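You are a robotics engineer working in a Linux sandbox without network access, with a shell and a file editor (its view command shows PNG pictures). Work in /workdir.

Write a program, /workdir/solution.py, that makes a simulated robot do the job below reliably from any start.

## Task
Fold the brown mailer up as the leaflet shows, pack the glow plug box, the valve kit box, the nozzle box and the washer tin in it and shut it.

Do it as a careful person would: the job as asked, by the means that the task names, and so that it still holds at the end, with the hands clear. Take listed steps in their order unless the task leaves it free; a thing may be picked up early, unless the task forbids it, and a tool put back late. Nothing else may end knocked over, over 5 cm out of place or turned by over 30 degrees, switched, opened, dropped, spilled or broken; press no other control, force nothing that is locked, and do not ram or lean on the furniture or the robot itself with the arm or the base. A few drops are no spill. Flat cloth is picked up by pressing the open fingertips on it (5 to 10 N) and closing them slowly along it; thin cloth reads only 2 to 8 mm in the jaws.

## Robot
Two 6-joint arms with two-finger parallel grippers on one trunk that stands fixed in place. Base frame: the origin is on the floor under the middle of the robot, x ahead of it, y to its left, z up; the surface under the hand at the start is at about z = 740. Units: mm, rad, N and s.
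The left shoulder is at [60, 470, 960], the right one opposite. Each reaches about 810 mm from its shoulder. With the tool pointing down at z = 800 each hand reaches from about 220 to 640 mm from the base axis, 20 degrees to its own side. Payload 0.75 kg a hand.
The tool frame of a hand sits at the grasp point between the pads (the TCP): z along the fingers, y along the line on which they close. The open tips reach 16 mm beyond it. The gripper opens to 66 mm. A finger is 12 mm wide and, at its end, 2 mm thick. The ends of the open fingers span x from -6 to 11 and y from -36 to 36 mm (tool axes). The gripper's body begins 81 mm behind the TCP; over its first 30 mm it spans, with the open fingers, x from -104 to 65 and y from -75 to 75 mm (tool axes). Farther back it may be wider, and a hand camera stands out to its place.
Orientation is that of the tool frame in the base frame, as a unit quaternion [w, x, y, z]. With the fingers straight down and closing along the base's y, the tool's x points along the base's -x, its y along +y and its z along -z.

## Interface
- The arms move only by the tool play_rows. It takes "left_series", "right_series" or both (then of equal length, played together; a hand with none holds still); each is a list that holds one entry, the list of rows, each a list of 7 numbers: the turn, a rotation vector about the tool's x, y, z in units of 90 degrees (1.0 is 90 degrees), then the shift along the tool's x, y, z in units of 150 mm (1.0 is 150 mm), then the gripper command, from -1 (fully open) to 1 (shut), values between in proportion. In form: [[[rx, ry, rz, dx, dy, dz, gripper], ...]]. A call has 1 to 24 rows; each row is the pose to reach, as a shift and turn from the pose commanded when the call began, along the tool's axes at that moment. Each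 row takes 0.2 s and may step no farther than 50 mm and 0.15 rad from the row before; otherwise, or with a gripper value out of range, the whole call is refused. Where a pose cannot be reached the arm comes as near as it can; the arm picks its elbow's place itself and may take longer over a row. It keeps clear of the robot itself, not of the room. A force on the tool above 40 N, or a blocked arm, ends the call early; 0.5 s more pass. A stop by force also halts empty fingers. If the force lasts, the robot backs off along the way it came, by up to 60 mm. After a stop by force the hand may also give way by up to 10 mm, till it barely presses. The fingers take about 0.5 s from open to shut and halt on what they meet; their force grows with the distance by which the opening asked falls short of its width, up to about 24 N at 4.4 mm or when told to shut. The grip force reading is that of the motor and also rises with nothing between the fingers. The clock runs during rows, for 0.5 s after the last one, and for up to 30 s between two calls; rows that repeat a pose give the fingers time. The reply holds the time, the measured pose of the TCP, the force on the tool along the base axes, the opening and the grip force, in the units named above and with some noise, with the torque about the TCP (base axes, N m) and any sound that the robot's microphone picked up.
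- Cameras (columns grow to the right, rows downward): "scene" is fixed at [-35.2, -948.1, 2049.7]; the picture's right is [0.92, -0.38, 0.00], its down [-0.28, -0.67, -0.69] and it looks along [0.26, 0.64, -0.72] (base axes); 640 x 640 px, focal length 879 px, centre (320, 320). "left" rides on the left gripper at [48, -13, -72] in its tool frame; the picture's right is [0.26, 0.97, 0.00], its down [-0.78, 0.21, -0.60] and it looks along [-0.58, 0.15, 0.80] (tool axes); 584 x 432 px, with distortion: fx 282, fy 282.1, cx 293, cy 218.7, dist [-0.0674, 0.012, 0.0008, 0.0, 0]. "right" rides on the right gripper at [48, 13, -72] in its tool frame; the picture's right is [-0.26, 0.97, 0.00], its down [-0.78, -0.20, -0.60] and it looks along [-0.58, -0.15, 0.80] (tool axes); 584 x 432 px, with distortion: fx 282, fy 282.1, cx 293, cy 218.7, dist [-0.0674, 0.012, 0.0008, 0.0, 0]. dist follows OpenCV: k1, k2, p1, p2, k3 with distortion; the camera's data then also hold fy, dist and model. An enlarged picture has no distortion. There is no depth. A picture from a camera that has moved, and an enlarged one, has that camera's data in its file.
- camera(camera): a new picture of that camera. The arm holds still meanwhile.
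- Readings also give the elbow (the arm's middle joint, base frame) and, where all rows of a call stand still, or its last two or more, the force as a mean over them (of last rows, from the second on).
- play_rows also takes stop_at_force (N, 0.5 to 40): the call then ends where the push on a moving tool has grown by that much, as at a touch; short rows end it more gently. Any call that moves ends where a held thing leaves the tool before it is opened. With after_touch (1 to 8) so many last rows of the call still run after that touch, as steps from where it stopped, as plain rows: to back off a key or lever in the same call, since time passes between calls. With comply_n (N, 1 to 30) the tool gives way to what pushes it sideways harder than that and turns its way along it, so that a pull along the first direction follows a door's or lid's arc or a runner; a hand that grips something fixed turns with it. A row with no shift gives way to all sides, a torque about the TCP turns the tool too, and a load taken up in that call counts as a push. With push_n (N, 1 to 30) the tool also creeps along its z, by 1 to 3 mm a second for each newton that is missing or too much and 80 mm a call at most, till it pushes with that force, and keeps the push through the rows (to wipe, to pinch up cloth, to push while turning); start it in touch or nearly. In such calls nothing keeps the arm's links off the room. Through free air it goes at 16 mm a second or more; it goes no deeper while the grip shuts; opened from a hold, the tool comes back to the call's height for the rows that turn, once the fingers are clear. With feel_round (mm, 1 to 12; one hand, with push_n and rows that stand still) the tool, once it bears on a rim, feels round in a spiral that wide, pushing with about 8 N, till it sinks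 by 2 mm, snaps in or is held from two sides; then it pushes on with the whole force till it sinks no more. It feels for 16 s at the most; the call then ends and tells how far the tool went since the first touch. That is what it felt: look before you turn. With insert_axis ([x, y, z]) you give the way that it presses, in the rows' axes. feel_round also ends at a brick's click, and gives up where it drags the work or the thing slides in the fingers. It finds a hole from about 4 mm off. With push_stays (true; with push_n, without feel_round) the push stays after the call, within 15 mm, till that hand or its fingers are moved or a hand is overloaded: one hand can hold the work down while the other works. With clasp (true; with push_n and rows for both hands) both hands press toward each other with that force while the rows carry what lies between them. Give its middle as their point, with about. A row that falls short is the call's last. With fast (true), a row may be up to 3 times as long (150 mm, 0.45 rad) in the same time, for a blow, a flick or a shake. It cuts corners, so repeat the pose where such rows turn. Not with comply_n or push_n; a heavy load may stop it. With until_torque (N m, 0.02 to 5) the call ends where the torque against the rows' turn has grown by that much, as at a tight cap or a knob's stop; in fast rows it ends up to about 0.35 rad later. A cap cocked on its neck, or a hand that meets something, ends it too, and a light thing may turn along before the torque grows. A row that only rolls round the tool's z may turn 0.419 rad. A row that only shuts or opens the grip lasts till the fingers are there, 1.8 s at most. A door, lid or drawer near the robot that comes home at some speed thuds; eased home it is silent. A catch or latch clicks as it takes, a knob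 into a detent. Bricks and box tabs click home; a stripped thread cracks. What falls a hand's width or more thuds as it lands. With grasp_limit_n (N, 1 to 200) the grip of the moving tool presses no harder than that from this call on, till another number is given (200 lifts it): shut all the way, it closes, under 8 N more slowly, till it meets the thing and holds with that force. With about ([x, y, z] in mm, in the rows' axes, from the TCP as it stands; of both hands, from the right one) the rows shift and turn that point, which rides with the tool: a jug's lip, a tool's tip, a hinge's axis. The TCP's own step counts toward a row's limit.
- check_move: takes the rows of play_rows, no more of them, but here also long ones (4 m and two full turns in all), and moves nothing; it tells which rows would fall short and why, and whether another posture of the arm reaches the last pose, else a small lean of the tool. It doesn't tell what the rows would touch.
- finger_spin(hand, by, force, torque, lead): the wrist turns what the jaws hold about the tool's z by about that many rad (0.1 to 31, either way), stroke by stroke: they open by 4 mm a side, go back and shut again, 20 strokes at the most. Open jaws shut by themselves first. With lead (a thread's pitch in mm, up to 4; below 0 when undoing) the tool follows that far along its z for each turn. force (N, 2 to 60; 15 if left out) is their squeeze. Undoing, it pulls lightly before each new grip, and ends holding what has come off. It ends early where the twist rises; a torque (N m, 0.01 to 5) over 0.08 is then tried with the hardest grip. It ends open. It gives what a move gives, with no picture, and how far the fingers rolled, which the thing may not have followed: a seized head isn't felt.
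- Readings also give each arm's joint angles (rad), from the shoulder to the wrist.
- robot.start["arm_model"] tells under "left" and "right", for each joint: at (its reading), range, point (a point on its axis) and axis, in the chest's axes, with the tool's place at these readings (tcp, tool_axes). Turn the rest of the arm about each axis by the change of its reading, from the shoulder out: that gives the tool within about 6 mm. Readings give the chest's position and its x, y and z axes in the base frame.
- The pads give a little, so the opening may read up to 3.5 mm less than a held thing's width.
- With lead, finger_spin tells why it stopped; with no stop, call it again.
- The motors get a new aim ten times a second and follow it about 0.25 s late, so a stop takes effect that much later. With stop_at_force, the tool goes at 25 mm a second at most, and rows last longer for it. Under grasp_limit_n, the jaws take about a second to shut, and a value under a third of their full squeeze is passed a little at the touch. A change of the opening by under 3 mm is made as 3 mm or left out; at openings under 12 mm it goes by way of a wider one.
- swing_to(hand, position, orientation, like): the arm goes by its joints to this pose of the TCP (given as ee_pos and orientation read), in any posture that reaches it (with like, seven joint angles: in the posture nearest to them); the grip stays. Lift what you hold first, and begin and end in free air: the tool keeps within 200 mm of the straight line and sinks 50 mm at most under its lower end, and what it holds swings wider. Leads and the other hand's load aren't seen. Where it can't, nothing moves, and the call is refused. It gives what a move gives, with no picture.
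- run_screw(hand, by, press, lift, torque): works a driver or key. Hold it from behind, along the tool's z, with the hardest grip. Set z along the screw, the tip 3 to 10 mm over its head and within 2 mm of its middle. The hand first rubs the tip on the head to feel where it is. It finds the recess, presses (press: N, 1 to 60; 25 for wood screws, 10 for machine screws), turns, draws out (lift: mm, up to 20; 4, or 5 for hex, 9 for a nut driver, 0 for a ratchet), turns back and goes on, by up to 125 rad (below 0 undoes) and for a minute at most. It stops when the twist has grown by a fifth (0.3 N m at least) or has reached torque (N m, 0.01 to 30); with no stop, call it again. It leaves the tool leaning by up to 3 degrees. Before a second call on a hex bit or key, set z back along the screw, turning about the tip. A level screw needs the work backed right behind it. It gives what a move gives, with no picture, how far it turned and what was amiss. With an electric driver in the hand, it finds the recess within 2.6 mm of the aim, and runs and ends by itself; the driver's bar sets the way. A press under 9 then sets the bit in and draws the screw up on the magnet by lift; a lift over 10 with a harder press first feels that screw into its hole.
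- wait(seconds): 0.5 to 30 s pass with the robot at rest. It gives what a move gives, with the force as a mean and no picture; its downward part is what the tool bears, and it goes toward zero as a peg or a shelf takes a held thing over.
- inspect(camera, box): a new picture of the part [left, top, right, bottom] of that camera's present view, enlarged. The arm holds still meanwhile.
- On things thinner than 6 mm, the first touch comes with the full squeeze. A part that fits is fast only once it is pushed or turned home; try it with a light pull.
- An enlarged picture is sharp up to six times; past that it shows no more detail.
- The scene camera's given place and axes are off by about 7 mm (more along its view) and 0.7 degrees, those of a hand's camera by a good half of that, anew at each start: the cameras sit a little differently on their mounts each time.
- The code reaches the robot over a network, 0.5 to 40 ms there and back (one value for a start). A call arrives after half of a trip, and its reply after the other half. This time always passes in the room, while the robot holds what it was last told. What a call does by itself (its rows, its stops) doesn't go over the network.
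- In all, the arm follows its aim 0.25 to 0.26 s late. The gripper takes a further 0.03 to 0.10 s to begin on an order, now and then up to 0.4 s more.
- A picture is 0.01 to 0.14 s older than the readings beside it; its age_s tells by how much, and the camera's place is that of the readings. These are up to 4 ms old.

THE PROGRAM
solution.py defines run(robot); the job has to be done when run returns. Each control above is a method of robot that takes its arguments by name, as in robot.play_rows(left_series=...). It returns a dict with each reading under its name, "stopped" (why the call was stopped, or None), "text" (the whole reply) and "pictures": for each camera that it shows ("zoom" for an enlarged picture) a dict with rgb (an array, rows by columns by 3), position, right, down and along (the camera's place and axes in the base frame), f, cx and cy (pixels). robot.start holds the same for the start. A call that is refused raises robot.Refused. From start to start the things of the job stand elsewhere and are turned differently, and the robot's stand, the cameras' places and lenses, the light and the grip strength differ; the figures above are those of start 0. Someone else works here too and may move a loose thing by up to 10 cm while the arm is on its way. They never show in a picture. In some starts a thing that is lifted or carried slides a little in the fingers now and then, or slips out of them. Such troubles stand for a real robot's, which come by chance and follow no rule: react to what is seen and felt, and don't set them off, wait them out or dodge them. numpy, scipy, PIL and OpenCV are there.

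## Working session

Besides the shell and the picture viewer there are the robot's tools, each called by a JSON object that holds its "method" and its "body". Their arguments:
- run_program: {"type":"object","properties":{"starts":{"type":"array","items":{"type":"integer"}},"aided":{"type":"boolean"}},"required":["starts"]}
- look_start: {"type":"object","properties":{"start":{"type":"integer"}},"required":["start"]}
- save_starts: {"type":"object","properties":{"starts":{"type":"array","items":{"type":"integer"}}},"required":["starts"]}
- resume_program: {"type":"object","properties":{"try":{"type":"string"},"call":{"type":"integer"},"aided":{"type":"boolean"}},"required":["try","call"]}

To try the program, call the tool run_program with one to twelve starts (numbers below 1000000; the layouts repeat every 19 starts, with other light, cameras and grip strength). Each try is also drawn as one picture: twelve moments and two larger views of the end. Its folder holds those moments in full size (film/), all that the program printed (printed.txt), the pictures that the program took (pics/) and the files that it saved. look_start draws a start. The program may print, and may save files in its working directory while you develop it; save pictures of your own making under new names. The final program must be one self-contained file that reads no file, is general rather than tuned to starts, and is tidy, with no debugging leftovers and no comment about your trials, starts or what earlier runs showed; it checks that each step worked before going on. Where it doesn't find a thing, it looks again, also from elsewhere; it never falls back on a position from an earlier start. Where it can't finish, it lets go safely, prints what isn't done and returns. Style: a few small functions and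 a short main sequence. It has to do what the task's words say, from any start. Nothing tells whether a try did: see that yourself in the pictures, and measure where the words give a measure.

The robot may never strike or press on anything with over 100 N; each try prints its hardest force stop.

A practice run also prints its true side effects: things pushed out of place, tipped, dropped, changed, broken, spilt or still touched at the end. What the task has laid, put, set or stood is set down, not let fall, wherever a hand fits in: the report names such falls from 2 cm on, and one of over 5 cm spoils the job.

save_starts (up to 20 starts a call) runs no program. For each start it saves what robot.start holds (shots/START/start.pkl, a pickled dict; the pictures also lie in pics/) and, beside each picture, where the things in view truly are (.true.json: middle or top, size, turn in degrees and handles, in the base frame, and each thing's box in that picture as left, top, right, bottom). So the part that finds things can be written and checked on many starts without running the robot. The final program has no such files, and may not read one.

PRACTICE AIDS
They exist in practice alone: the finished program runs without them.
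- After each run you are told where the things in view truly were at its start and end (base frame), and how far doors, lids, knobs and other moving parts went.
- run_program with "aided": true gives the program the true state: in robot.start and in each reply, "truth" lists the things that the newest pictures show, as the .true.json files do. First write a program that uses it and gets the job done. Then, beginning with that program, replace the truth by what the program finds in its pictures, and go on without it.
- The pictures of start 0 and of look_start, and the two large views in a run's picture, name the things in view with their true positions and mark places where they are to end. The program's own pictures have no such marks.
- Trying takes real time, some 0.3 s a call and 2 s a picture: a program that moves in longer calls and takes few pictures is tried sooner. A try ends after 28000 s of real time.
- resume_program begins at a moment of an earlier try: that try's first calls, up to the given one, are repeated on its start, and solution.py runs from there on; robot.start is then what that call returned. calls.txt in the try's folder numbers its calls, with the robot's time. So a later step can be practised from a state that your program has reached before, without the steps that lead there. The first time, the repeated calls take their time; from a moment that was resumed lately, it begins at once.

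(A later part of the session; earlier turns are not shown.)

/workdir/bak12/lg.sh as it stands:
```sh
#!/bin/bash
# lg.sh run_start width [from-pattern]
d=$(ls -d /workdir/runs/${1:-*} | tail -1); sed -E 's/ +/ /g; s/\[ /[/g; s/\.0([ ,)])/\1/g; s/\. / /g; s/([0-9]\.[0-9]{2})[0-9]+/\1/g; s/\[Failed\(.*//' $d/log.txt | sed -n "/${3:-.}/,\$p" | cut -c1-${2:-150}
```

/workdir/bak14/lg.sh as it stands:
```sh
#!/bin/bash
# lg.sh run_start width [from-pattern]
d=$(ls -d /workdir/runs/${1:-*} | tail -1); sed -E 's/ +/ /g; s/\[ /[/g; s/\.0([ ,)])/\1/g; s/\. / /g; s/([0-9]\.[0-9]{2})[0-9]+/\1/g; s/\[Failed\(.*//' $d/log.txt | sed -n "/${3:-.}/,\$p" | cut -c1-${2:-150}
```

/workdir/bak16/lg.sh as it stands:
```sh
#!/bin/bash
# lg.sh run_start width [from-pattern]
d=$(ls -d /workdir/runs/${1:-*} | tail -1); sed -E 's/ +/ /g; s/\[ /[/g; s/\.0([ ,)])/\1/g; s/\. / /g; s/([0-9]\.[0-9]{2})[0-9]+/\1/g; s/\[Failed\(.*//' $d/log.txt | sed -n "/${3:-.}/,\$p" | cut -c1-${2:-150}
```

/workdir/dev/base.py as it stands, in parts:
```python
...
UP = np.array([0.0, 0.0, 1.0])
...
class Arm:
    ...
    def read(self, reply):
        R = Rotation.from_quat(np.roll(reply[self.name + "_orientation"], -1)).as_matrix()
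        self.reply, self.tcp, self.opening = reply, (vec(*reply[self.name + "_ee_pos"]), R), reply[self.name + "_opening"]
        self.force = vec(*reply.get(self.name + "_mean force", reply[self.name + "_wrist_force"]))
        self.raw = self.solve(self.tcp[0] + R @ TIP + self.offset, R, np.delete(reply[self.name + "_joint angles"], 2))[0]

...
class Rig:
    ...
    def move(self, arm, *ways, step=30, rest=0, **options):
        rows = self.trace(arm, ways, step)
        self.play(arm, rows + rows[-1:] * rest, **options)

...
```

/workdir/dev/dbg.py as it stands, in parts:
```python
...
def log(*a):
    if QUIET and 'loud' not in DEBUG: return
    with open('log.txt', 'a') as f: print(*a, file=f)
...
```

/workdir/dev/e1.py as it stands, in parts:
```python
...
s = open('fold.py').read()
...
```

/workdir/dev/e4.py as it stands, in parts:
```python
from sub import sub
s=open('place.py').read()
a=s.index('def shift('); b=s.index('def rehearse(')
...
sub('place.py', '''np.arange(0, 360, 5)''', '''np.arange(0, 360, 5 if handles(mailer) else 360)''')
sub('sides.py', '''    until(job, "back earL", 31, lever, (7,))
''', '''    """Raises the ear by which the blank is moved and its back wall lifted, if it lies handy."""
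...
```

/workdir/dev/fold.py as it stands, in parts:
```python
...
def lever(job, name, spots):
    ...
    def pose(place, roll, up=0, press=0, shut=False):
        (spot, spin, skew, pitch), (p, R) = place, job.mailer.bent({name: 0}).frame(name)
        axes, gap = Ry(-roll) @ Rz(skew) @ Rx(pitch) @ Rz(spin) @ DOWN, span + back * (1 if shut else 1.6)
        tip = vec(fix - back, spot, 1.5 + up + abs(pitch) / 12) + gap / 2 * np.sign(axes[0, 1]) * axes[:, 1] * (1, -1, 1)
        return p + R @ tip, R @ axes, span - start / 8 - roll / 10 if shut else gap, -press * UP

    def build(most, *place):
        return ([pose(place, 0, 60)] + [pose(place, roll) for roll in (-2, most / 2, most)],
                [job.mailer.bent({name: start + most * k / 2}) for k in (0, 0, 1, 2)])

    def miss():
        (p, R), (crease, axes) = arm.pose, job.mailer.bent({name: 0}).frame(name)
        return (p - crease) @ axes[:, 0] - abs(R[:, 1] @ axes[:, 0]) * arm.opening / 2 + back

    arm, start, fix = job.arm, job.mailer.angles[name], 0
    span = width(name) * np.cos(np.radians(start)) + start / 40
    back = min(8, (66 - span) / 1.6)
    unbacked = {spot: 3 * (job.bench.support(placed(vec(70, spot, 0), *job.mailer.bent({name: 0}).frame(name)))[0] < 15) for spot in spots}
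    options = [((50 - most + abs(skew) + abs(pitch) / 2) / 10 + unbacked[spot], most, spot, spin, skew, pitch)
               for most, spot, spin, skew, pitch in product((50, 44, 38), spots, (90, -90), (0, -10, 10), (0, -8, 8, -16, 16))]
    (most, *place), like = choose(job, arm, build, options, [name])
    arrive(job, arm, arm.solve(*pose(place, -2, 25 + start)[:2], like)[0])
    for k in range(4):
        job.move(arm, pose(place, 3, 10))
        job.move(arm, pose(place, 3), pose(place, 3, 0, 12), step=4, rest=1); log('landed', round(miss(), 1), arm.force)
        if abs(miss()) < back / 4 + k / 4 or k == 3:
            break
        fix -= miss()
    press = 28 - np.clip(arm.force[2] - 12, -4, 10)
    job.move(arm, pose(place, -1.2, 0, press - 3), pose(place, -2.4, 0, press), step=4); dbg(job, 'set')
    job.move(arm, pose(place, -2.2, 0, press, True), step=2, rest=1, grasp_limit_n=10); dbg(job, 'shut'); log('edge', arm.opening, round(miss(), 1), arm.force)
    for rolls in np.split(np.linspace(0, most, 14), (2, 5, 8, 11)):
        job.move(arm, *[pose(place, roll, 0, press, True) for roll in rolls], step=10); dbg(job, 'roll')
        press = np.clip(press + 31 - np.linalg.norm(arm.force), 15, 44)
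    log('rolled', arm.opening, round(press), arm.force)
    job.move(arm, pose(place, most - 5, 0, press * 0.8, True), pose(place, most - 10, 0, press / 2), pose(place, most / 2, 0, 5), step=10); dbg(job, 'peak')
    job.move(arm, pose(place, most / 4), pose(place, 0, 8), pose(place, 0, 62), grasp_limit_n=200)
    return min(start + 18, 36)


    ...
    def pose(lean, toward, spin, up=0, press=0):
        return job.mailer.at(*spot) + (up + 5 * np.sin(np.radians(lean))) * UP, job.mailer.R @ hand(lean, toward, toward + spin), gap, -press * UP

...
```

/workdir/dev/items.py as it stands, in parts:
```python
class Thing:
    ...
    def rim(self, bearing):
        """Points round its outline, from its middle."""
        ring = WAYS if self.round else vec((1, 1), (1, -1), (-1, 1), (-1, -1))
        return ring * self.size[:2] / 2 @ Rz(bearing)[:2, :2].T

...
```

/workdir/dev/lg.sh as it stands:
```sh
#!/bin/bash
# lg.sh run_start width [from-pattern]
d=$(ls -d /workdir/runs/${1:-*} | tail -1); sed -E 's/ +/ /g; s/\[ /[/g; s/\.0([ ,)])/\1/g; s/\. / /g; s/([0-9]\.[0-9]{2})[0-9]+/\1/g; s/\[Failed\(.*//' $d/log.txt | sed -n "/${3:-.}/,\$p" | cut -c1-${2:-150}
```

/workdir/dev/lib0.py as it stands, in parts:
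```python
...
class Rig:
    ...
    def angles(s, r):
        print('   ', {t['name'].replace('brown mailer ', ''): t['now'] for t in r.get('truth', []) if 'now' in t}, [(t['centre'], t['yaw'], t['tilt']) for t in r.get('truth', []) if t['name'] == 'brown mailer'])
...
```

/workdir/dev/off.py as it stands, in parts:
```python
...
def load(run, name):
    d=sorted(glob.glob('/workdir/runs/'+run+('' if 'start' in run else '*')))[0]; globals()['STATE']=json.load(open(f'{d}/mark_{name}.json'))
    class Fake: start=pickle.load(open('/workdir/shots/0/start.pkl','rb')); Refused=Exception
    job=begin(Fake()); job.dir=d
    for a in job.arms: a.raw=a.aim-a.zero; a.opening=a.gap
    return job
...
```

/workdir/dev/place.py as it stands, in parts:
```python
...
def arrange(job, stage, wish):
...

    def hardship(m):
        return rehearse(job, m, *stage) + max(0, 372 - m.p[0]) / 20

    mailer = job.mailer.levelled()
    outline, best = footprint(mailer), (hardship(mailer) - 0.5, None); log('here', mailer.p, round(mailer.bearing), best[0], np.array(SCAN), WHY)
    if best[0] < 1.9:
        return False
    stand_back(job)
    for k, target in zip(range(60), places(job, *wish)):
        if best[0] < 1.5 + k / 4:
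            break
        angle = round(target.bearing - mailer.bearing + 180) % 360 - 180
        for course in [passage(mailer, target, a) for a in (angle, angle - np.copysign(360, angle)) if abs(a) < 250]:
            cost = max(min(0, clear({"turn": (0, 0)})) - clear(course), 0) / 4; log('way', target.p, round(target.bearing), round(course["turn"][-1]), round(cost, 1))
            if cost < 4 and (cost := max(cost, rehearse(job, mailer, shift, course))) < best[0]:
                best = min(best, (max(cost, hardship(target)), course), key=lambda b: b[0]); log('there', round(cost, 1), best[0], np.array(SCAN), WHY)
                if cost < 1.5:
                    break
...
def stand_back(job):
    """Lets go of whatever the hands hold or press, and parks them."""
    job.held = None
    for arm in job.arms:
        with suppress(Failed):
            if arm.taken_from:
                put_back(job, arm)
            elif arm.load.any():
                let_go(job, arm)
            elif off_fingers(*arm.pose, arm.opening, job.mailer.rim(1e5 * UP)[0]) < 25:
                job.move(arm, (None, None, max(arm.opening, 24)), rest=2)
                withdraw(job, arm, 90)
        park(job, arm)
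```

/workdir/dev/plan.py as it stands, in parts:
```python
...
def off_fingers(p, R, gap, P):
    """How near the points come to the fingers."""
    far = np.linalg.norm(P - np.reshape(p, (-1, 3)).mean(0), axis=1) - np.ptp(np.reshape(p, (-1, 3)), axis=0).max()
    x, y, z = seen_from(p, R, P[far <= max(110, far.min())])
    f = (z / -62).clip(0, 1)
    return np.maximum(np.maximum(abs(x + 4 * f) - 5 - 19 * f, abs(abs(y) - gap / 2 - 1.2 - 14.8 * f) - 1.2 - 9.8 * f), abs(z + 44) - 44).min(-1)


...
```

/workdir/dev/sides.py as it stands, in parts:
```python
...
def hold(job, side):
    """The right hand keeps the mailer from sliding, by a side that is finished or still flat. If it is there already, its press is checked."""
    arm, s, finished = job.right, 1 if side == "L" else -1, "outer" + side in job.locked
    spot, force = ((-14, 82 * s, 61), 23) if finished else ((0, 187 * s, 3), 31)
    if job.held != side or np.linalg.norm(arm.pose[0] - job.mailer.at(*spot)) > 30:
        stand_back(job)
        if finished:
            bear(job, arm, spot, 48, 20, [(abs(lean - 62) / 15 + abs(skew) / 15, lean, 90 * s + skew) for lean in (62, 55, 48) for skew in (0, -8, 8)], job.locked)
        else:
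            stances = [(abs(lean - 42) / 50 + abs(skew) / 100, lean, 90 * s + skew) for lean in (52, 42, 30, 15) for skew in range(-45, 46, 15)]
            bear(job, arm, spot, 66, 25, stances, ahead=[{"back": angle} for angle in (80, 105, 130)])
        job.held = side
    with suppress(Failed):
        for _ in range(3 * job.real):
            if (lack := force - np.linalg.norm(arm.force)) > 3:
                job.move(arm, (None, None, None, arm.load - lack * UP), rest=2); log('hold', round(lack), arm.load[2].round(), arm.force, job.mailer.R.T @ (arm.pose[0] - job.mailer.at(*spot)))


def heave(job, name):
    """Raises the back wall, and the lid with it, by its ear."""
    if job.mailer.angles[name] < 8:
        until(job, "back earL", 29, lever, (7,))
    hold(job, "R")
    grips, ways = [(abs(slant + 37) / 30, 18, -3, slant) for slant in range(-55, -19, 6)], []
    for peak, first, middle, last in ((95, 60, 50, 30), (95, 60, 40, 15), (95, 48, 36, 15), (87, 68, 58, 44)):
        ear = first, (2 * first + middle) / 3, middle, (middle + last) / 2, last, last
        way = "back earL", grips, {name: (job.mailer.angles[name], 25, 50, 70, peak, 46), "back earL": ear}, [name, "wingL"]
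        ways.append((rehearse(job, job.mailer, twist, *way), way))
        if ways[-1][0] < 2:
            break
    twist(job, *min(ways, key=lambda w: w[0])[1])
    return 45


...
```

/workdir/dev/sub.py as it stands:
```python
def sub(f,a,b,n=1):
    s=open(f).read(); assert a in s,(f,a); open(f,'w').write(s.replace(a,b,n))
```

```bash
cd /workdir/dev; ./lg.sh 104_start72 150 'mark s4' | grep -v "^@\|^go" | head -24; ./lg.sh 104_start88 150 'mark s4' | grep -v "^@\|^go\|^way\|^there" | head -28;  ./lg.sh 104_start80 150 'mark s4' | grep -v "^@\|^go" | head -9; grep -h "^rolled" ../runs/104_start8[0359]/log.txt | sed -E 's/ +/ /g' | tr '\n' ';'
```

```text
== mark s4 219 411.6
here [363.8 320.6 740 ] -16 1.39 [0.9 0.8 1.5] 
choose 0.92 [44, 4, -90, 0, 0]
look 1 36 [-3.2 -1 -1.4] -0.5
landed -0.6 [-2.1 0.5 12.2]
edge 62.6 -0.4 [3.1 0.6 23 ]
 #226 LWT=4 LIW=3
 #227 LWT=9 LIW=9
 TXT 228 429 ['stopped in row 3 (left hand): the force on the tool passed its limit at 42 N (the readings are from after the stop); the commanded pose
 #228 LWT=13 LIW=13
FAILED the left hand was stopped in row 3 (left hand): the force on the tool passed its limit at 42 N (the readings are from after the stop); the comm
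 #230 LOW=14 LWT=17 LIW=15 RWT=3 ROW=3 z=762 tilt=9
 #231 BW=43 RIW=0 RWT=-0 ROW=-0 y=308 z=742 tilt=0
 #234 LOW=0 LWT=1 LIW=-0
look 0.8 188 [-2.1 0.7 1.5] 0.7
gauge front 85 0.6 87.3
gauge back 42 4 43.0
gauge lid 1 0.8 -0.2
gauge back earL 38 4 37.5
look 0.81 171 [0.7 0.2 0.7] -0.0
gauge back 42 0.9 43.0
gauge back earL 38 0.7 37.5
here [359.3 321.7 740 ] -16 1.80 [0.9 0.8 0.6 1.7] 
choose 0.9 [44, -4, -90, 0, 0]
== mark s4 170 339.1
here [347.7 279.1 740 ] -19 2.48 [0.9 0.8 1.8] 
choose 1.16 [44, -4, -90, 0, 0]
look 0.97 30 [-0.7 -0.2 -0.1] -0.2
landed -0.6 [-1.5 1 12.7]
edge 62.4 0.2 [4 1 19.3]
 #183 LWT=3 LIW=3
 #184 LWT=8 LIW=9
 TXT 185 385 ['stopped in row 3 (left hand): the force on the tool passed its limit at 40 N (the readings are from after the stop); the commanded pose
 #185 LWT=0 LIW=0
FAILED the left hand was stopped in row 3 (left hand): the force on the tool passed its limit at 40 N (the readings are from after the stop); the comm
look 0.8 228 [1.3 -0.1 0.3] 0.1
gauge front 80 0.5 83.7
gauge back 38 4 39.3
gauge lid 1 1.3 0.1
gauge back earL 43 0.8 44.4
look 0.78 212 [0.5 1.3 0.4] -0.2
gauge back 39 4 39.3
look 0.83 197 [-0.6 -0.2 -1.3] -0.0
gauge back 39 0.8 39.3
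here [348.5 279.7 740 ] -20 2.45 [0.9 0.8 1.3 1.8] 
choose 1.18 [44, -4, -90, 0, 0]
look 1 32 [-1.1 -0.9 0.4] 0.1
landed 0.2 [-2.4 1.8 13.3]
edge 61.5 1 [2.3 0.8 22.6]
 #204 LWT=3 LIW=3
 #205 LWT=8 LIW=9
 TXT 206 439.3 ['stopped in row 3 (left hand): the force on the tool passed its limit at 41 N (the readings are from after the stop); the commanded po
== mark s4 148 271.9
here [381 274.2 740 ] 5 0.68 [1 1 1.2] 
choose 1.07 [44, 4, -90, 0, 0]
look 0.97 38 [-0.4 -2.2 -0.8] -0.2
landed -0 [-4.9 1.3 12.1]
edge 62.1 0.5 [1.4 1.6 29.4]
 #156 LWT=3 LIW=3
 TXT 157 290.7 ['stopped in row 4 (left hand): the force on the tool passed its limit at 40 N (the readings are from after the stop); the commanded po
 #157 LWT=1 LIW=-0
rolled 53.6 34 [-7.9 3.9 27.9];rolled 35.5 41 [-3.4 3.1 29.6];rolled 51.3 39 [ 3.6 -2.1 21.3];rolled 50.8 36 [-8.8 3. 30.4];rolled 56.4 34 [-4.8 4.7 27.6];rolled 50.3 33 [-6.1 4.2 29.3];rolled 52.6 29 [-13.4 7.9 28.8];rolled 35.1 39 [-8.5 4.7 28. ];rolled 55.7 28 [-14.3 5.6 31. ];rolled 49.8 34 [-10.5 2.7 31.3];rolled 56.2 31 [-6.5 6. 33. ];rolled 44.5 39 [-3.4 4.5 27. ];rolled 48.1 33 [-8.7 8.7 30.2];rolled 36.5 42 [-1.3 2.2 29.8];rolled 54.8 30 [-13.6 4.8 29.8];rolled 44.6 37 [-9.4 3.6 30.8];rolled 56.7 32 [-7.3 7.5 30.6];rolled 48.3 34 [-8.6 3.2 28.4];rolled 49.1 35 [-8.1 6.7 28.7];rolled 37.7 40 [-5.6 3.3 30.1];rolled 54.9 30 [-12.8 2.8 33.1];rolled 48.6 32 [-11.1 3.4 28.8];rolled 56.9 33 [-6.7 5.6 26.3];rolled 45.2 39 [-3.3 2.4 27.7];
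```

```bash
cd /workdir/dev; grep -h "^landed\|^edge" ../runs/104_start{78,83}/log.txt | cut -d' ' -f1,2 | tr '\n' ' ' | sed 's/landed //g'; echo; ./lg.sh 104_start85 170 'mark s4' | grep -v "^@\|^go\|^way\|^there" | sed -n '/^thread/,$p' | head -60;  ./lg.sh 104_start72 200 'mark s2' | grep -v "^@\|^go\|^way\|^there" | head -22
```

```text
-1.7 edge 60.5 -1.5 edge 49.4 -2.7 3.8 -3.1 3.6 edge 60.2 -2.2 3.3 -4.0 5.6 edge 55.2 -1.8 2.6 -2.2 0.9 edge 59.5 -5.3 6.6 -4.7 4.2 edge 60.0 -2.5 4.7 -4.0 1.5 edge 49.0 -0.4 edge 62.7 0.8 edge 57.2 -1.5 2.2 -3.1 3.0 edge 60.0 -0.2 edge 56.6 
thread 39.48 [(7, 28, 84, 5), (17.8, 40, 104, 20), (4.9, 62, 85, 35), (2.9, 62, 85, 20), (1.5, 62, 65, 5), (0.9, 50, 45, -25), (0.5, 40, 45, -25), (0.2, 40, 45, -25), (0.
thread 12.46 [(2.9, 40, 84, 5), (3.1, 40, 84, 5), (1.7, 50, 85, 5), (1.1, 50, 85, 5), (1.1, 50, 85, 5), (0.8, 50, 65, -10), (0.2, 50, 65, -10), (0.2, 50, 65, -10), (0.2, 
look 0.73 135 [-0.3 -2.2 0.1] 0.2
 #203 BW=98 L=4
 #204 LOW=-7 BW=101 ROW=2 L=11 LLW=3 x=373 y=230 yaw=1 tilt=2
 #205 LLW=5
 #206 BW=52 ROW=-0 L=1 LLW=1 tilt=0
look 0.26 65 [-3.6 1.7 0.3] 0.0
look 0.78 188 [-20.5 2.2 1.1] 5.2
gauge back 50 0.7 51.8
thread 11.91 [(1.7, 62, 79, 29), (3, 75, 79, 29), (2.4, 62, 59, 14), (1.6, 62, 59, -1), (0.7, 50, 39, -31), (0.2, 40, 39, -31), (0.2, 40, 39, -31), (0.2, 40, 39, -31), (0
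thread 5.36 [(1.2, 28, 79, 89), (1.6, 40, 79, 104), (0.9, 40, 59, 89), (0.7, 50, 59, 89), (0.3, 50, 39, 74), (0, 50, 39, 74), (0, 50, 39, 74), (0, 50, 39, 74), (0, 40, 39
look 0.53 16 [1.9 0.3 -1.3] -0.0
 TXT 215 436 ['stopped in row 24 (right hand): the force on the tool passed its limit at 40 N (the readings are from after the stop); the commanded pose is now the measur
 #215 BW=87 x=342 yaw=10
FAILED the left hand was stopped in row 24 (right hand): the force on the tool passed its limit at 40 N (the readings are from after the stop); the commanded pose is now 
 #216 BW=74 x=315 yaw=18
 #217 BW=59
 #218 BW=54 x=309 yaw=20
 #222 LOW=-1
look 0.02 9 [-1.8 1 0.3] -0.3
look 0.81 198 [-68.3 -2.5 0.2] 19.0
gauge front 80 0.8 84.0
gauge back 53 4 54.5
gauge lid 2 4 1.0
gauge back earL 45 6 38.7
gauge innerL 29 1.6 30.9
look 0.89 223 [3 3.6 0.4] 0.0
gauge back 54 4 54.5
gauge lid 0 1.3 1.0
gauge back earL 39 1.3 38.7
look 0.79 185 [1 -1.1 0.2] -0.2
gauge back 53 4 54.5
here [303.6 229.2 740 ] 20 3.71 [0.8 0.6] []
choose 0.8 [30, -105, 0]
look 0.85 141 [-0.6 -0.6 -0.1] 0.2
hold 7 -32 [-4.3 -3.7 27.5] [1 0.3 4.1]
thread 5.97 [(0.8, 62, 60, 25), (1.9, 75, 60, 25), (0.7, 75, 40, -5), (0.5, 62, 40, -5), (0.2, 62, 40, -5), (0.2, 62, 40, -5), (0.2, 62, 40, -5), (0.2, 62, 40, -5), (0.2,
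thread 1.54 [(0.5, 50, 40, 100), (0.5, 50, 40, 100), (0.1, 62, 40, 100), (0.1, 62, 40, 100), (0, 62, 40, 100), (0, 62, 40, 100), (0, 62, 40, 100), (0, 62, 40, 100), (0, 5
look 0.81 152 [0.6 1.3 0.6] 0.2
 #243 LBE=-5 BW=140 RBE=-6
 #244 LBE=-16 RBE=-12
 #245 LBE=0 BW=84 RBE=-1
look 0.79 225 [-3.1 -4.9 -0.6] 0.1
gauge back 83 4 83.5
look 0.75 162 [-1.4 2.3 0 ] -0.1
look 0.75 162 [-1.4 2.3 0 ] -0.1
gauge back 83 4 83.5
look 0.7 168 [2.9 1.4 -1.2] 0.1
look 0.72 173 [2.9 1.5 -1.2] 0.1
gauge back 82 4 83.5
== mark s5 253 560.5
== mark s2 122 174.8
here [372.4 325 740 ] -18 0.42 [0.7 0.9] []
choose 0.66 [42, -75, 0]
look 0.93 167 [-0.6 -5.9 0.1] -3.1
hold 11 -36 [-2.4 -5.8 30.3] [-1.7 1 4.5]
thread 9.33 [(2.1, 0, -38, 7), (3, 0, -38, 22), (1.2, 14, -68, 7), (0.8, 14, -68, 7), (0.6, 14, -68, 7), (0.3, 14, -68, 7), (0.1, 14, -68, 7), (0.1, 14, -24, 22), (0, 14, -24, 22), (0, 14, -24, 22)]
thread 8.12 [(1.6, 0, -38, 7), (2.4, 0, -38, 7), (1.3, 0, -38, 22), (0.8, 14, -68, 7), (0.6, 14, -68, 7), (0.3, 14, -68, 7), (0.1, 14, -68, 7), (0, 14, -68, 7), (0, 14, -24, 22), (0, 14, -24, 22)]
look 0.34 20 [2.3 -2.5 -0.2] 0.8
 TXT 134 206.7 ['stopped in row 14 (left hand): the force on the tool passed its limit at 40 N (the readings are from after the stop); the commanded pose is now the measured one'] stopped in row 14 (l
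 #134 x=377 y=305 yaw=-23 noy=41 vay=55 gly=35 way=-27
FAILED the left hand was stopped in row 14 (left hand): the force on the tool passed its limit at 40 N (the readings are from after the stop); the commanded pose is now the measured one
look 0.94 262 [15 5.4 -0.7] 0.5
gauge front 37 0.5 38.4
gauge back earL 47 0.7 48.4
here [385.9 319.1 740 ] -21 0.32 [0.7 0.8] []
choose 0.69 [42, -75, 0]
look 0.94 169 [0.5 -5.9 1 ] -3.0
hold 8 -33 [-1.8 -6.2 29.8] [-0.8 1.9 5.2]
thread 7.27 [(1.6, 50, 104, -156), (2.3, 50, 104, -156), (1, 50, 104, -156), (0.8, 50, 104, -156), (0.5, 50, 104, -156), (0.2, 50, 104, -156), (0, 50, 104, -156), (0, 50, 104, -156), (0, 40, 104, -171
thread 6.15 [(1.5, 40, 104, -171), (1.6, 40, 104, -156), (1, 40, 104, -156), (0.8, 40, 104, -156), (0.5, 40, 104, -156), (0.2, 40, 104, -156), (0, 40, 104, -156), (0, 40, 104, -156), (0, 40, 104, -156
look 0.79 124 [3.1 7.9 0.2] 2.0
 #156 LFE=-6 FW=141 RFE=-6
```

```bash
cd /workdir/dev; cat > sw.py <<'EOF'
import glob,re,sys
for d in sorted(glob.glob('/workdir/runs/'+sys.argv[1]+'*')):
    L=open(d+'/log.txt').read().split('\n'); out=[]; t=None
    for i,l in enumerate(L):
        if l.startswith('hold'): out.append('h%s'%l.split()[2].split('.')[0])
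        if l.startswith('thread'): t=min(t or (99,),(float(l.split()[1]),re.findall(r'\([\d.]+, (\d+)',l)[0]))
        if l.startswith('gauge') and t and l.split()[1] in('front','back') and len(l.split())==5:
            lk=next(x for x in L[i::-1] if x.startswith('look')); v=re.findall(r'-?[\d.]+',lk)
            out.append('%s(l%s)>%s d%.0f,%.0f,%.0f |'%(l.split()[1][0],t[1],l.split()[-1].split('.')[0],float(v[2]),float(v[3]),float(v[5]))); t=None
    print(d.split('start')[1],' '.join(out))
EOF
python3 sw.py 104; ./lg.sh 104_start81 170 'mark s3' | grep -v "^@\|^go\|^way\|^there" | grep -B12 -A3 FAILED
```

```text
71 h-31 h-34 f(l14)>80 d2,-0,-0 | f(l28)>85 d-0,0,0 | h-34 b(l40)>141 d-3,0,0 |
72 h-36 f(l0)>38 d15,5,0 | h-33 f(l40)>88 d-3,-2,1 | h-37
77 h-35 h-39 f(l28)>79 d-2,-4,1 | f(l28)>83 d1,-3,0 | h-33 b(l50)>80 d-6,-0,0 | b(l50)>83 d-5,-2,-0 |
78 h-35 f(l28)>82 d-1,1,-0 | h-31 h-34 b(l40)>139 d-2,1,0 |
80 h-34 f(l14)>85 d0,-1,0 | h-36 b(l40)>82 d-2,1,0 |
81 h-33 f(l14)>68 d2,-1,-1 | f(l28)>81 d0,-4,0 | h-29 h-31 b(l40)>139 d-1,0,1 |
83 h-34 f(l14)>83 d-1,1,0 | b(l50)>85 d-0,0,-0 |
84 h-31 f(l14)>84 d0,-0,0 | h-36 b(l40)>82 d-0,2,0 |
85 h-38 f(l14)>84 d1,-4,0 | h-37 b(l40)>51 d-20,2,5 | f(l28)>84 d-68,-2,19 | h-32 b(l50)>83 d-3,-5,0 |
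86 h-31 f(l14)>83 d1,-1,-0 | h-34 b(l41)>82 d-0,10,-1 |
88 h-37 f(l50)>85 d3,-3,-0 | h-37
89 h-36 f(l1)>85 d0,-4,-0 | h-37 b(l40)>140 d-3,-0,0 |
rolled 40.7 37 [-5.6 8.7 28.3]
 #179 LBE=41
look 0.91 244 [1 2.3 -0.3] -0.2
gauge back earL 37 0.6 40.9
choose 0.39 [30, -75, 0]
look 0.8 162 [-1.5 1.4 0.2] 0.2
hold 4 -29 [-6.5 -6.5 28.9] [-0.9 -0.1 3.4]
choose 6 None
 why (18, -3, -37, -1) 1 [0.9 0.6 1.7 -3 ]room=0.9|[1.1 0.7 1.5 -3.1]room=3.5|[1.1 0.7 1.5 -3.1]room=1.2|JUMP||JUMP|room=8.3|room=8.3|room=3.2
 why (18, -3, -37, -1) -1 |||||JUMP|[2.3 -0.4 -0.7 -3.1]||
 why (18, -3, -37, 1) 1 room=0.4|room=4.0|room=0.7|||JUMP|[2.3 2.8 0.7 -3.1]||room=0.7
 why (18, -3, -37, 1) -1 [0.8 -2.5 -1.7 -3 ]|[1.1 -2.5 -1.5 -3.1]|[1 -2.5 -1.5 -3 ]|JUMP||JUMP|||
FAILED the left hand has no way to get there
look 0.93 265 [2.3 -0.9 0.2] -0.2
gauge front 77 0.4 78.5
gauge back earL 39 0.6 40.9
```

```bash
cd /workdir/dev; ./lg.sh 104_start85 330 'mark s3' | grep -v "^go\|^way\|^there\|^landed\|^edge\|^rolled" | sed -n '1,/#218/p' | grep -E "LBE|thread|hold|choose|here|@19|@2[01]|gauge back"; grep -h "LBE" ../runs/104_start{71,80,83,84}/log.txt | grep -o "LBE=[-0-9]*\|BW=[0-9][0-9]*" | tr '\n' ' ' | sed 's/LBE=//g'; ls ../runs/104_start85/film
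```

```text
here [387.5 224.5 740 ] -5 1.29 [1.8] []
choose 1.82 [18, -3, -31, 1]
 #123 LBE=60
 #124 LBE=54 BW=34
 #125 LBE=38
 #126 LBE=30
 #128 LBE=38
gauge back 44 4 34.1
gauge back 44 4 44.1
gauge back 42 0.9 44.1
here [386.3 225 740 ] -5 0.99 [0.9 0.8 1.5] []
choose 0.91 [44, 0, -90, 0, 0]
gauge back 40 4 41.3
gauge back earL 37 0.9 38.6
gauge back 40 4 41.3
gauge back 41 4 41.3
here [387.6 226.4 740 ] -5 1.18 [0.9 0.8 0.8 1.7] []
choose 0.94 [44, -4, -90, 0, 0]
choose 0.84 [44, -4, -90, 0, 0]
@190
choose 0.71 [30, -90, 0]
@192
hold 12 -37 [-4.7 -7.4 32 ] [1.5 1.2 3.5]
thread 39.48 [(7, 28, 84, 5), (17.8, 40, 104, 20), (4.9, 62, 85, 35), (2.9, 62, 85, 20), (1.5, 62, 65, 5), (0.9, 50, 45, -25), (0.5, 40, 45, -25), (0.2, 40, 45, -25), (0.2, 40, 45, -25), (0.2, 40, 45, -25), (0.2, 40, 45, -25)]
thread 12.46 [(2.9, 40, 84, 5), (3.1, 40, 84, 5), (1.7, 50, 85, 5), (1.1, 50, 85, 5), (1.1, 50, 85, 5), (0.8, 50, 65, -10), (0.2, 50, 65, -10), (0.2, 50, 65, -10), (0.2, 50, 65, -10), (0.2, 50, 65, -10), (0.2, 40, 65, -10)]
@198
@207
gauge back 50 0.7 51.8
thread 11.91 [(1.7, 62, 79, 29), (3, 75, 79, 29), (2.4, 62, 59, 14), (1.6, 62, 59, -1), (0.7, 50, 39, -31), (0.2, 40, 39, -31), (0.2, 40, 39, -31), (0.2, 40, 39, -31), (0.2, 40, 39, -31), (0.2, 40, 39, -31)]
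thread 5.36 [(1.2, 28, 79, 89), (1.6, 40, 79, 104), (0.9, 40, 59, 89), (0.7, 50, 59, 89), (0.3, 50, 39, 74), (0, 50, 39, 74), (0, 50, 39, 74), (0, 50, 39, 74), (0, 40, 39, 74), (0, 40, 39, 74)]
@210
@217
8 23 37 50 63 29 46 59 70 81 98 49 61 48 BW=34 25 15 32 -3 BW=138 -15 BW=142 1 8 21 35 49 61 28 42 62 74 84 98 50 56 50 61 54 BW=34 38 30 38 -4 BW=139 -12 3 BW=82 8 22 36 49 62 28 31 44 60 72 83 98 52 55 52 48 41 BW=34 23 15 32 -4 BW=139 -23 BW=144 -6 BW=85 7 21 35 47 59 26 34 58 72 83 99 52 62 48 BW=33 25 15 32 -4 BW=139 -13 4 00_0s.png
01_24s.png
02_50s.png
03_76s.png
04_100s.png
05_128s.png
06_173s.png
07_232s.png
08_291s.png
09_366s.png
10_478s.png
11_580s.png
```

```bash
cd /workdir/dev; python3 - <<'EOF'
from sub import sub
sub('fold.py', '''    for k in range(4):
        job.move(arm, pose(place, 3, 10))''', '''    for k in range(3):
        job.move(arm, pose(place, 3, 10))''')
sub('fold.py', '''        if abs(miss()) < back / 4 + k / 4 or k == 3:
            break
        fix -= miss()
    press = 28 - np.clip(arm.force[2] - 12, -4, 10)
''', '''        if abs(miss()) < 2.2 or k == 2:
            break
        fix -= 0.45 * miss()
    press = 26
''')
sub('fold.py', "press = np.clip(press + 31 - np.linalg.norm(arm.force), 15, 44)", "press = np.clip(press + 25 + 5 * stiff - np.linalg.norm(arm.force), 15, 26 + 8 * stiff)")
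sub('fold.py', "pose(place, most - 5, 0, press * 0.8, True), pose(place, most - 10, 0, press / 2), pose(place, most / 2, 0, 5)", "pose(place, most - 5, 0, 12, True), pose(place, most - 10, 0, 6), pose(place, most / 2, 0, 4)")
sub('fold.py', "    arm, start, fix = job.arm, job.mailer.angles[name], 0\n", "    arm, start, fix, stiff = job.arm, job.mailer.angles[name], 0, name == \"front\"\n")
sub('fold.py', "span - start / 8 - roll / 10 if shut else gap", "span - roll / 10 + start * (-0.12 if stiff else 0.1) if shut else gap")
sub('fold.py', '''    options = [((50 - most + abs(skew) + abs(pitch) / 2) / 10 + unbacked[spot], most, spot, spin, skew, pitch)
               for most, spot, spin, skew, pitch in product((50, 44, 38), spots, (90, -90), (0, -10, 10), (0, -8, 8, -16, 16))]''',
'''    options = [((less + abs(skew) + abs(pitch) / 2) / 10 + unbacked[spot], 50 - less - start / 3 * (not stiff), spot, spin, skew, pitch)
               for less, spot, spin, skew, pitch in product((0, 6, 12), spots, (90, -90), (0, -10, 10), (0, -8, 8, -16, 16))]''')
sub('sides.py', '''    for peak, first, middle, last in ((95, 60, 50, 30), (95, 60, 40, 15), (95, 48, 36, 15), (87, 68, 58, 44)):
        ear = first, (2 * first + middle) / 3, middle, (middle + last) / 2, last, last
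''', '''    for peak, first, middle, last, end in ((95, 60, 40, 15, 15), (95, 60, 50, 30, 15), (95, 48, 36, 15, 15), (87, 68, 58, 44, 17), (95, 60, 50, 30, 25), (87, 68, 58, 44, 30)):
        ear = first, (2 * first + middle) / 3, middle, (middle + last) / 2, last, end
''')
sub('sides.py', '''        stand_back(job)
        if finished:''', '''        stand_back(job)
        as_seen_by_left = job.mailer
        if finished:''')
sub('sides.py', '''        job.held = side
''', '''        job.held, job.mailer = side, as_seen_by_left
''')
sub('place.py', '''            elif off_fingers(*arm.pose, arm.opening, job.mailer.rim(1e5 * UP)[0]) < 25:
                job.move(arm, (None, None, max(arm.opening, 24)), rest=2)''', '''            elif off_fingers(*arm.pose, arm.opening, job.mailer.rim(1e5 * UP)[0]) < 25:
                job.move(arm, (None, None, min(arm.opening + 24, 66)), rest=2)''')
sub('place.py', '''            elif arm.load.any():
                let_go''', '''            elif arm.load.any() and arm.gap > 19:
                let_go''')
EOF
sed -n '/^def lever/,/^def bear/p' fold.py; cat pack.py items.py
```

```text
def lever(job, name, spots):
    """With one fingertip pressed down behind the crease and the other at the panel's edge, the hand rolls and raises the panel."""
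    def pose(place, roll, up=0, press=0, shut=False):
        (spot, spin, skew, pitch), (p, R) = place, job.mailer.bent({name: 0}).frame(name)
        axes, gap = Ry(-roll) @ Rz(skew) @ Rx(pitch) @ Rz(spin) @ DOWN, span + back * (1 if shut else 1.6)
        tip = vec(fix - back, spot, 1.5 + up + abs(pitch) / 12) + gap / 2 * np.sign(axes[0, 1]) * axes[:, 1] * (1, -1, 1)
        return p + R @ tip, R @ axes, span - roll / 10 + start * (-0.12 if stiff else 0.1) if shut else gap, -press * UP

    def build(most, *place):
        return ([pose(place, 0, 60)] + [pose(place, roll) for roll in (-2, most / 2, most)],
                [job.mailer.bent({name: start + most * k / 2}) for k in (0, 0, 1, 2)])

    def miss():
        (p, R), (crease, axes) = arm.pose, job.mailer.bent({name: 0}).frame(name)
        return (p - crease) @ axes[:, 0] - abs(R[:, 1] @ axes[:, 0]) * arm.opening / 2 + back

    arm, start, fix, stiff = job.arm, job.mailer.angles[name], 0, name == "front"
    span = width(name) * np.cos(np.radians(start)) + start / 40
    back = min(8, (66 - span) / 1.6)
    unbacked = {spot: 3 * (job.bench.support(placed(vec(70, spot, 0), *job.mailer.bent({name: 0}).frame(name)))[0] < 15) for spot in spots}
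    options = [((less + abs(skew) + abs(pitch) / 2) / 10 + unbacked[spot], 50 - less - start / 3 * (not stiff), spot, spin, skew, pitch)
               for less, spot, spin, skew, pitch in product((0, 6, 12), spots, (90, -90), (0, -10, 10), (0, -8, 8, -16, 16))]
    (most, *place), like = choose(job, arm, build, options, [name])
    arrive(job, arm, arm.solve(*pose(place, -2, 25 + start)[:2], like)[0])
    for k in range(3):
        job.move(arm, pose(place, 3, 10))
        job.move(arm, pose(place, 3), pose(place, 3, 0, 12), step=4, rest=1); log('landed', round(miss(), 1), arm.force)
        if abs(miss()) < 2.2 or k == 2:
            break
        fix -= 0.45 * miss()
    press = 26
    job.move(arm, pose(place, -1.2, 0, press - 3), pose(place, -2.4, 0, press), step=4); dbg(job, 'set')
    job.move(arm, pose(place, -2.2, 0, press, True), step=2, rest=1, grasp_limit_n=10); dbg(job, 'shut'); log('edge', arm.opening, round(miss(), 1), arm.force)
    for rolls in np.split(np.linspace(0, most, 14), (2, 5, 8, 11)):
        job.move(arm, *[pose(place, roll, 0, press, True) for roll in rolls], step=10); dbg(job, 'roll')
        press = np.clip(press + 25 + 5 * stiff - np.linalg.norm(arm.force), 15, 26 + 8 * stiff)
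    log('rolled', arm.opening, round(press), arm.force)
    job.move(arm, pose(place, most - 5, 0, 12, True), pose(place, most - 10, 0, 6), pose(place, most / 2, 0, 4), step=10); dbg(job, 'peak')
    job.move(arm, pose(place, most / 4), pose(place, 0, 8), pose(place, 0, 62), grasp_limit_n=200)
    return min(start + 18, 36)


def bear(job, arm, spot, gap, force, stances, touched=(), ahead=()):


def hover(job, target, side):
    """Takes the camera that gets there best over a place, a little to one side, and gives its picture."""
    def best(arm):
        p = job.station(arm, target, HANDS, 260)
        q, room = arm.solve(p, HANDS)
        aside = np.linalg.norm((p + HANDS @ arm.mount[0] - target - side)[:, :2], axis=1)
        cost = strain(q, room) + aside / 50 + np.linalg.norm(q - arm.aim, axis=1) / 6 + crowding(job, arm, p, HANDS, 66, job.mailer, (), 30, False)
        return cost.min(), arm, q[cost.argmin()]

    _, arm, q = min(map(best, job.arms), key=lambda found: found[0]); log('hover', arm.name, round(_, 1))
    make_room(job, arm)
    go(job, arm, q)
    return job.picture(arm)


def find(job, thing):
    """Looks for a thing where it was last seen, then all over the table."""
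    places = [vec(430, y, BOARD) for y in (-110, -280, 60)] + [job.mailer.p]
    for k, place in enumerate([thing.p] * (thing.p is not None) + places * 2):
        view = hover(job, place, Rz(140 * k) @ vec(-80, 0, 0))
        seen = [other for other in job.things if spot(view, other, place, 250)]; log('find', *['%s %s %d' % (t.name[:4], t.p, t.bearing) for t in seen])
        if thing in seen:
            return
    raise Failed(f"the {thing.name} was not found")


def inside(job, thing):
    return (np.abs((thing.corners() - job.mailer.p) @ job.mailer.R)[:, :2] < (58, 86)).all()


def ease(job, arm, poses, gap, raised):
    """The cost of the easiest of some poses (own cost, position, axes, option) that are reached from straight above, and its option."""
    own, p, R = (np.array([pose[k] for pose in poses]) for k in range(3))
    cost = own + np.max([strain(*arm.solve(p + up * UP, R)) for up in (0, 85)], 0)
    cost += crowding(job, arm, p + raised * UP, R, gap, job.mailer, (), 2, False)
    return cost.min(), poses[cost.argmin()][3]


def clearings(job):
    """Level, free places that both hands reach: on the bare table, or where a packed thing stood."""
    P = np.array(list(product(range(280, 440, 20), range(-80, 121, 20), [TABLE])))
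    P = [*P[np.minimum(job.bench.read(job.bench.clear, P), job.bench.support(P)) > 55], *job.vacated]
    taken = np.vstack([cloud(job.mailer, NAMES)] + [thing.p for thing in job.things if thing.p is not None])
    return [p for p in P if np.linalg.norm((taken - p)[:, :2], axis=1).min() > 85]


def setting(job, thing, pitch, spin, place, up, at):
    """The hand's pose that holds a thing over a place or, without one, over a spot in the box."""
    A = job.mailer.R @ Rz(thing.turned) @ Rx(thing.roll) if place is None else np.eye(3)
    p, R = job.mailer.at(*at, 3) if place is None else place, A @ Rz(spin) @ Ry(pitch) @ DOWN
    return p + np.abs(A[2]) @ thing.size / 2 * UP + up * A[:, 2] + 3 * R[:, 2], R


def transfer(job, thing):
    """Sets a thing in the box or, where no hand reaches both, on a clearing between the hands. Tells whether it is in the box."""
    def pick(pitch, spin, roll, up=0):
        R = Rz(thing.bearing + spin) @ Rx(roll) @ Ry(pitch) @ DOWN
        return thing.p + (3 - abs(roll) / 5) * R[:, 2] + up * UP, R

    def put(pitch, spin, place, up=0, at=thing.entry):
        return setting(job, thing, pitch, spin, place, up, at)

    def detour(place):
        far = lambda p: np.linalg.norm((p - job.left.points[1])[:2])
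        return 0 if place is None else 3 + max(0, far(place) - 540) / 25 + 9 * (far(place) > far(thing.p) - 20)

    def plan(arm, pitch, places):
        spins = thing.spins
        a, grip = ease(job, arm, [(abs(r) / 15, *pick(pitch, s, r), (pitch, s, r)) for s in spins for r in (0, -11, 11, -22, 22)], wide, 20)
        b, goal = ease(job, arm, [(detour(p), *put(pitch, s, p, 0, thing.end), (pitch, s, p)) for p in places for s in (spins if p is None else range(0, 360, 20))],
                       thing.size[1] + 5, 20 * (places[0] is not None))
        return a + b + abs(pitch) / 40, arm, grip, goal

    def holds():
        return abs(arm.opening - thing.size[1] + 1) < 6 or not job.real

    wide, others = min(66, thing.size[1] + 24), clearings(job)
    cost, arm, grip, goal = min((plan(arm, pitch, places) for arm in job.arms for pitch in PITCHES
                                 for places in ([None], others) if places), key=lambda found: found[0])
    log('transfer', thing.name, round(cost, 1), arm.name, grip, goal)
    if cost > 12:
        raise Failed(f"the {thing.name} is out of reach")
    job.costs.append((cost - detour(goal[2])) / 2)
    make_room(job, arm)
    (p, R), before, bearing = pick(*grip), thing.p, thing.bearing
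    go(job, arm, arm.solve(p + R @ vec(20, 0, -45) + 25 * UP, R)[0])
    if job.real and not (spot(job.picture(arm), thing, before, 110) or thing.checked):
        log('nospot', LAST); find(job, thing)
        thing.checked = np.linalg.norm(thing.p - before) < 8
        return False
    thing.checked = False
    thing.bearing = bearing + (thing.bearing - bearing + 90) % 180 - 90; log('close', LAST[:1], thing.p - before, thing.bearing - bearing)
    if np.linalg.norm(thing.p - before) > 25 or abs(thing.bearing - bearing) > 15:
        return False
    job.move(arm, (*pick(*grip, 30), wide), pick(*grip, 12), pick(*grip), step=20, rest=1)
    job.move(arm, (None, None, 0), rest=8, grasp_limit_n=9); show(job, 'grip', arm)
    p, R = pick(*grip)
    arm.taken_from = p, R, (thing.corners() - p) @ R
    job.move(arm, pick(*grip, 10), pick(*grip, 85))
    if holds():
        (arrive if goal[2] is None else go)(job, arm, arm.solve(*put(*goal, 80))[0], True)
    if holds():
        job.move(arm, put(*goal, 70), put(*goal, 20), put(*goal, 8), put(*goal, 2), put(*goal, 2, thing.end), put(*goal, -1, thing.end), step=15, rest=1); show(job, 'put', arm)
        kept, arm.taken_from = holds(), ()
        job.move(arm, (None, None, thing.size[1] + 5), rest=2)
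        job.move(arm, put(*goal, 25, thing.end), put(*goal, 85), step=15)
    if arm.taken_from or not kept:
        arm.taken_from = (); log('lost')
        return find(job, thing)
    job.vacated.append(thing.p - thing.size[2] / 2 * UP)
    thing.p, thing.bearing = put(*goal, 3, thing.end)[0], goal[1] * (not thing.round)
    return goal[2] is None


def put_back(job, arm):
    """Sets what the hand holds down where it was taken from."""
    (p, R, _), arm.taken_from = arm.taken_from, ()
    job.move(arm, (arm.pose[0] + 80 * UP, None, 0))
    go(job, arm, arm.solve(p + 80 * UP, R)[0], True)
    job.move(arm, (p + 10 * UP,), (p + UP,), step=15, rest=1)
    job.move(arm, (None, None, 66), rest=2)
    job.move(arm, (p + 80 * UP,))


def stow(job, thing):
    for _ in range(7):
        job.bench.level(thing.p)
        if inside(job, thing) or transfer(job, thing):
            return job.things.remove(thing)
    raise Failed(f"the {thing.name} could not be put in the box")


def find_things(job):
    stand_back(job)
    for thing in job.things:
        if thing.p is None and job.real:
            find(job, thing)


def pack(job):
    for thing in job.things[:]:
        stow(job, thing)
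    if not job.real:
        shut(job)


class Thing:
    """A thing to pack: its size and hue, where it enters the box and ends (x, y), its turn there and the hand's roll."""

    def __init__(self, name, size, hue, entry, end, turned, roll):
        self.name, self.size, self.hue, self.round = name, vec(*size), hue, size[0] == size[1]
        self.entry, self.end, self.turned, self.roll, self.spins = entry, end, turned, roll, range(0, 360, 20 if self.round else 180)
        self.p, self.bearing, self.checked = None, 0.0, False

    def rim(self, bearing):
        """Points round its outline, from its middle."""
        ring = WAYS if self.round else vec((1, 1), (1, -1), (-1, 1), (-1, -1))
        return ring * self.size[:2] / 2 @ Rz(bearing)[:2, :2].T

    def corners(self):
        return self.p + np.vstack([np.insert(self.rim(self.bearing), 2, s * self.size[2] / 2, 1) for s in (1, -1)])


WAYS = np.array([Rz(a)[:2, 0] for a in range(0, 360, 10)])
PITCHES = range(-48, 49, 12)
THINGS = (("glow plug box", (104, 22, 20), (195, 255), (12, 0), (12, 0), 90, -24),
          ("washer tin", (43, 43, 18), (-25, 16), (-22, -4), (4, -4), 0, 0),
          ("nozzle box", (58, 26, 20), (36, 72), (-13, -52), (-3, -49), 0, -10),
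          ("valve kit box", (62, 36, 18), (85, 175), (-13, 48), (-4, 45), 0, 10))


def match(thing, hull, eye):
    """Lays a thing's silhouette on an outline in the plane of its top: the miss, its middle and its bearing."""
    rims = np.array([thing.rim(bearing) for bearing in range(0, 180, 180 if thing.round else 2)])
    middles, reach = np.tile(hull.mean(0), (len(rims), 1)), (hull @ WAYS.T).max(0)
    for _ in range(3):
        top = rims + middles[:, None]
        foot = eye[:2] + (top - eye[:2]) * eye[2] / (eye[2] + thing.size[2])
        miss = reach - (np.hstack([top, foot]) @ WAYS.T).max(1)
        middles = middles + 2 * miss @ WAYS / len(WAYS)
    miss = miss.std(1) + np.abs(miss.mean(1) + 1) / 3
    return miss.min(), *middles[miss.argmin()], 2.0 * miss.argmin()


def spot(view, thing, near, half, floor=BOARD):
    """Finds a thing by its colour and outline round a place, on the board or else lower down, and notes where it is."""
    uv, found = view.chart(near, half, 1, floor + thing.size[2]), [(2.5,)]
    hue, colour, light = cv2.cvtColor(sample(view.rgb - 8, uv), cv2.COLOR_RGB2HSV).transpose(2, 0, 1)
    fitting = ((hue - thing.hue[0]) % 360 < np.ptp(thing.hue)) & (light > 25) & (sample(view.free, uv) > 0.5)
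    glare = (colour < 0.13) & (light > 200)
    for least, more in product(np.arange(0.13, 0.75, 0.08), (False, glare)):
        mask = cv2.morphologyEx((fitting & (colour > least) | more).astype("u1"), cv2.MORPH_CLOSE, np.ones((7, 7)))
        for contour in cv2.findContours(mask, cv2.RETR_LIST, cv2.CHAIN_APPROX_SIMPLE)[0]:
            hull = cv2.convexHull(contour)
            if cv2.contourArea(contour, True) < 0 and 0.55 < cv2.contourArea(hull) / thing.size[:2].prod() < 2.8:
                found.append(match(thing, hull[:, 0, ::-1] + vec(*near[:2]) - half, view.p - (floor + thing.size[2]) * UP))
    miss, *place = min(found); LAST[:] = sorted(round(float(f[0]), 1) for f in found)[:3]
    if place:
        thing.p, thing.bearing = vec(*place[:2], floor + thing.size[2] / 2), place[2]
        around = sample(view.red, view.project(thing.p + np.c_[WAYS * (thing.size[:2] / 2 + 14), WAYS[:, 0] * 0] @ Rz(thing.bearing).T))
        if floor == BOARD and (around < 0).mean() > 0.6:
            return spot(view, thing, thing.p, 110, TABLE)
    return bool(place)
```

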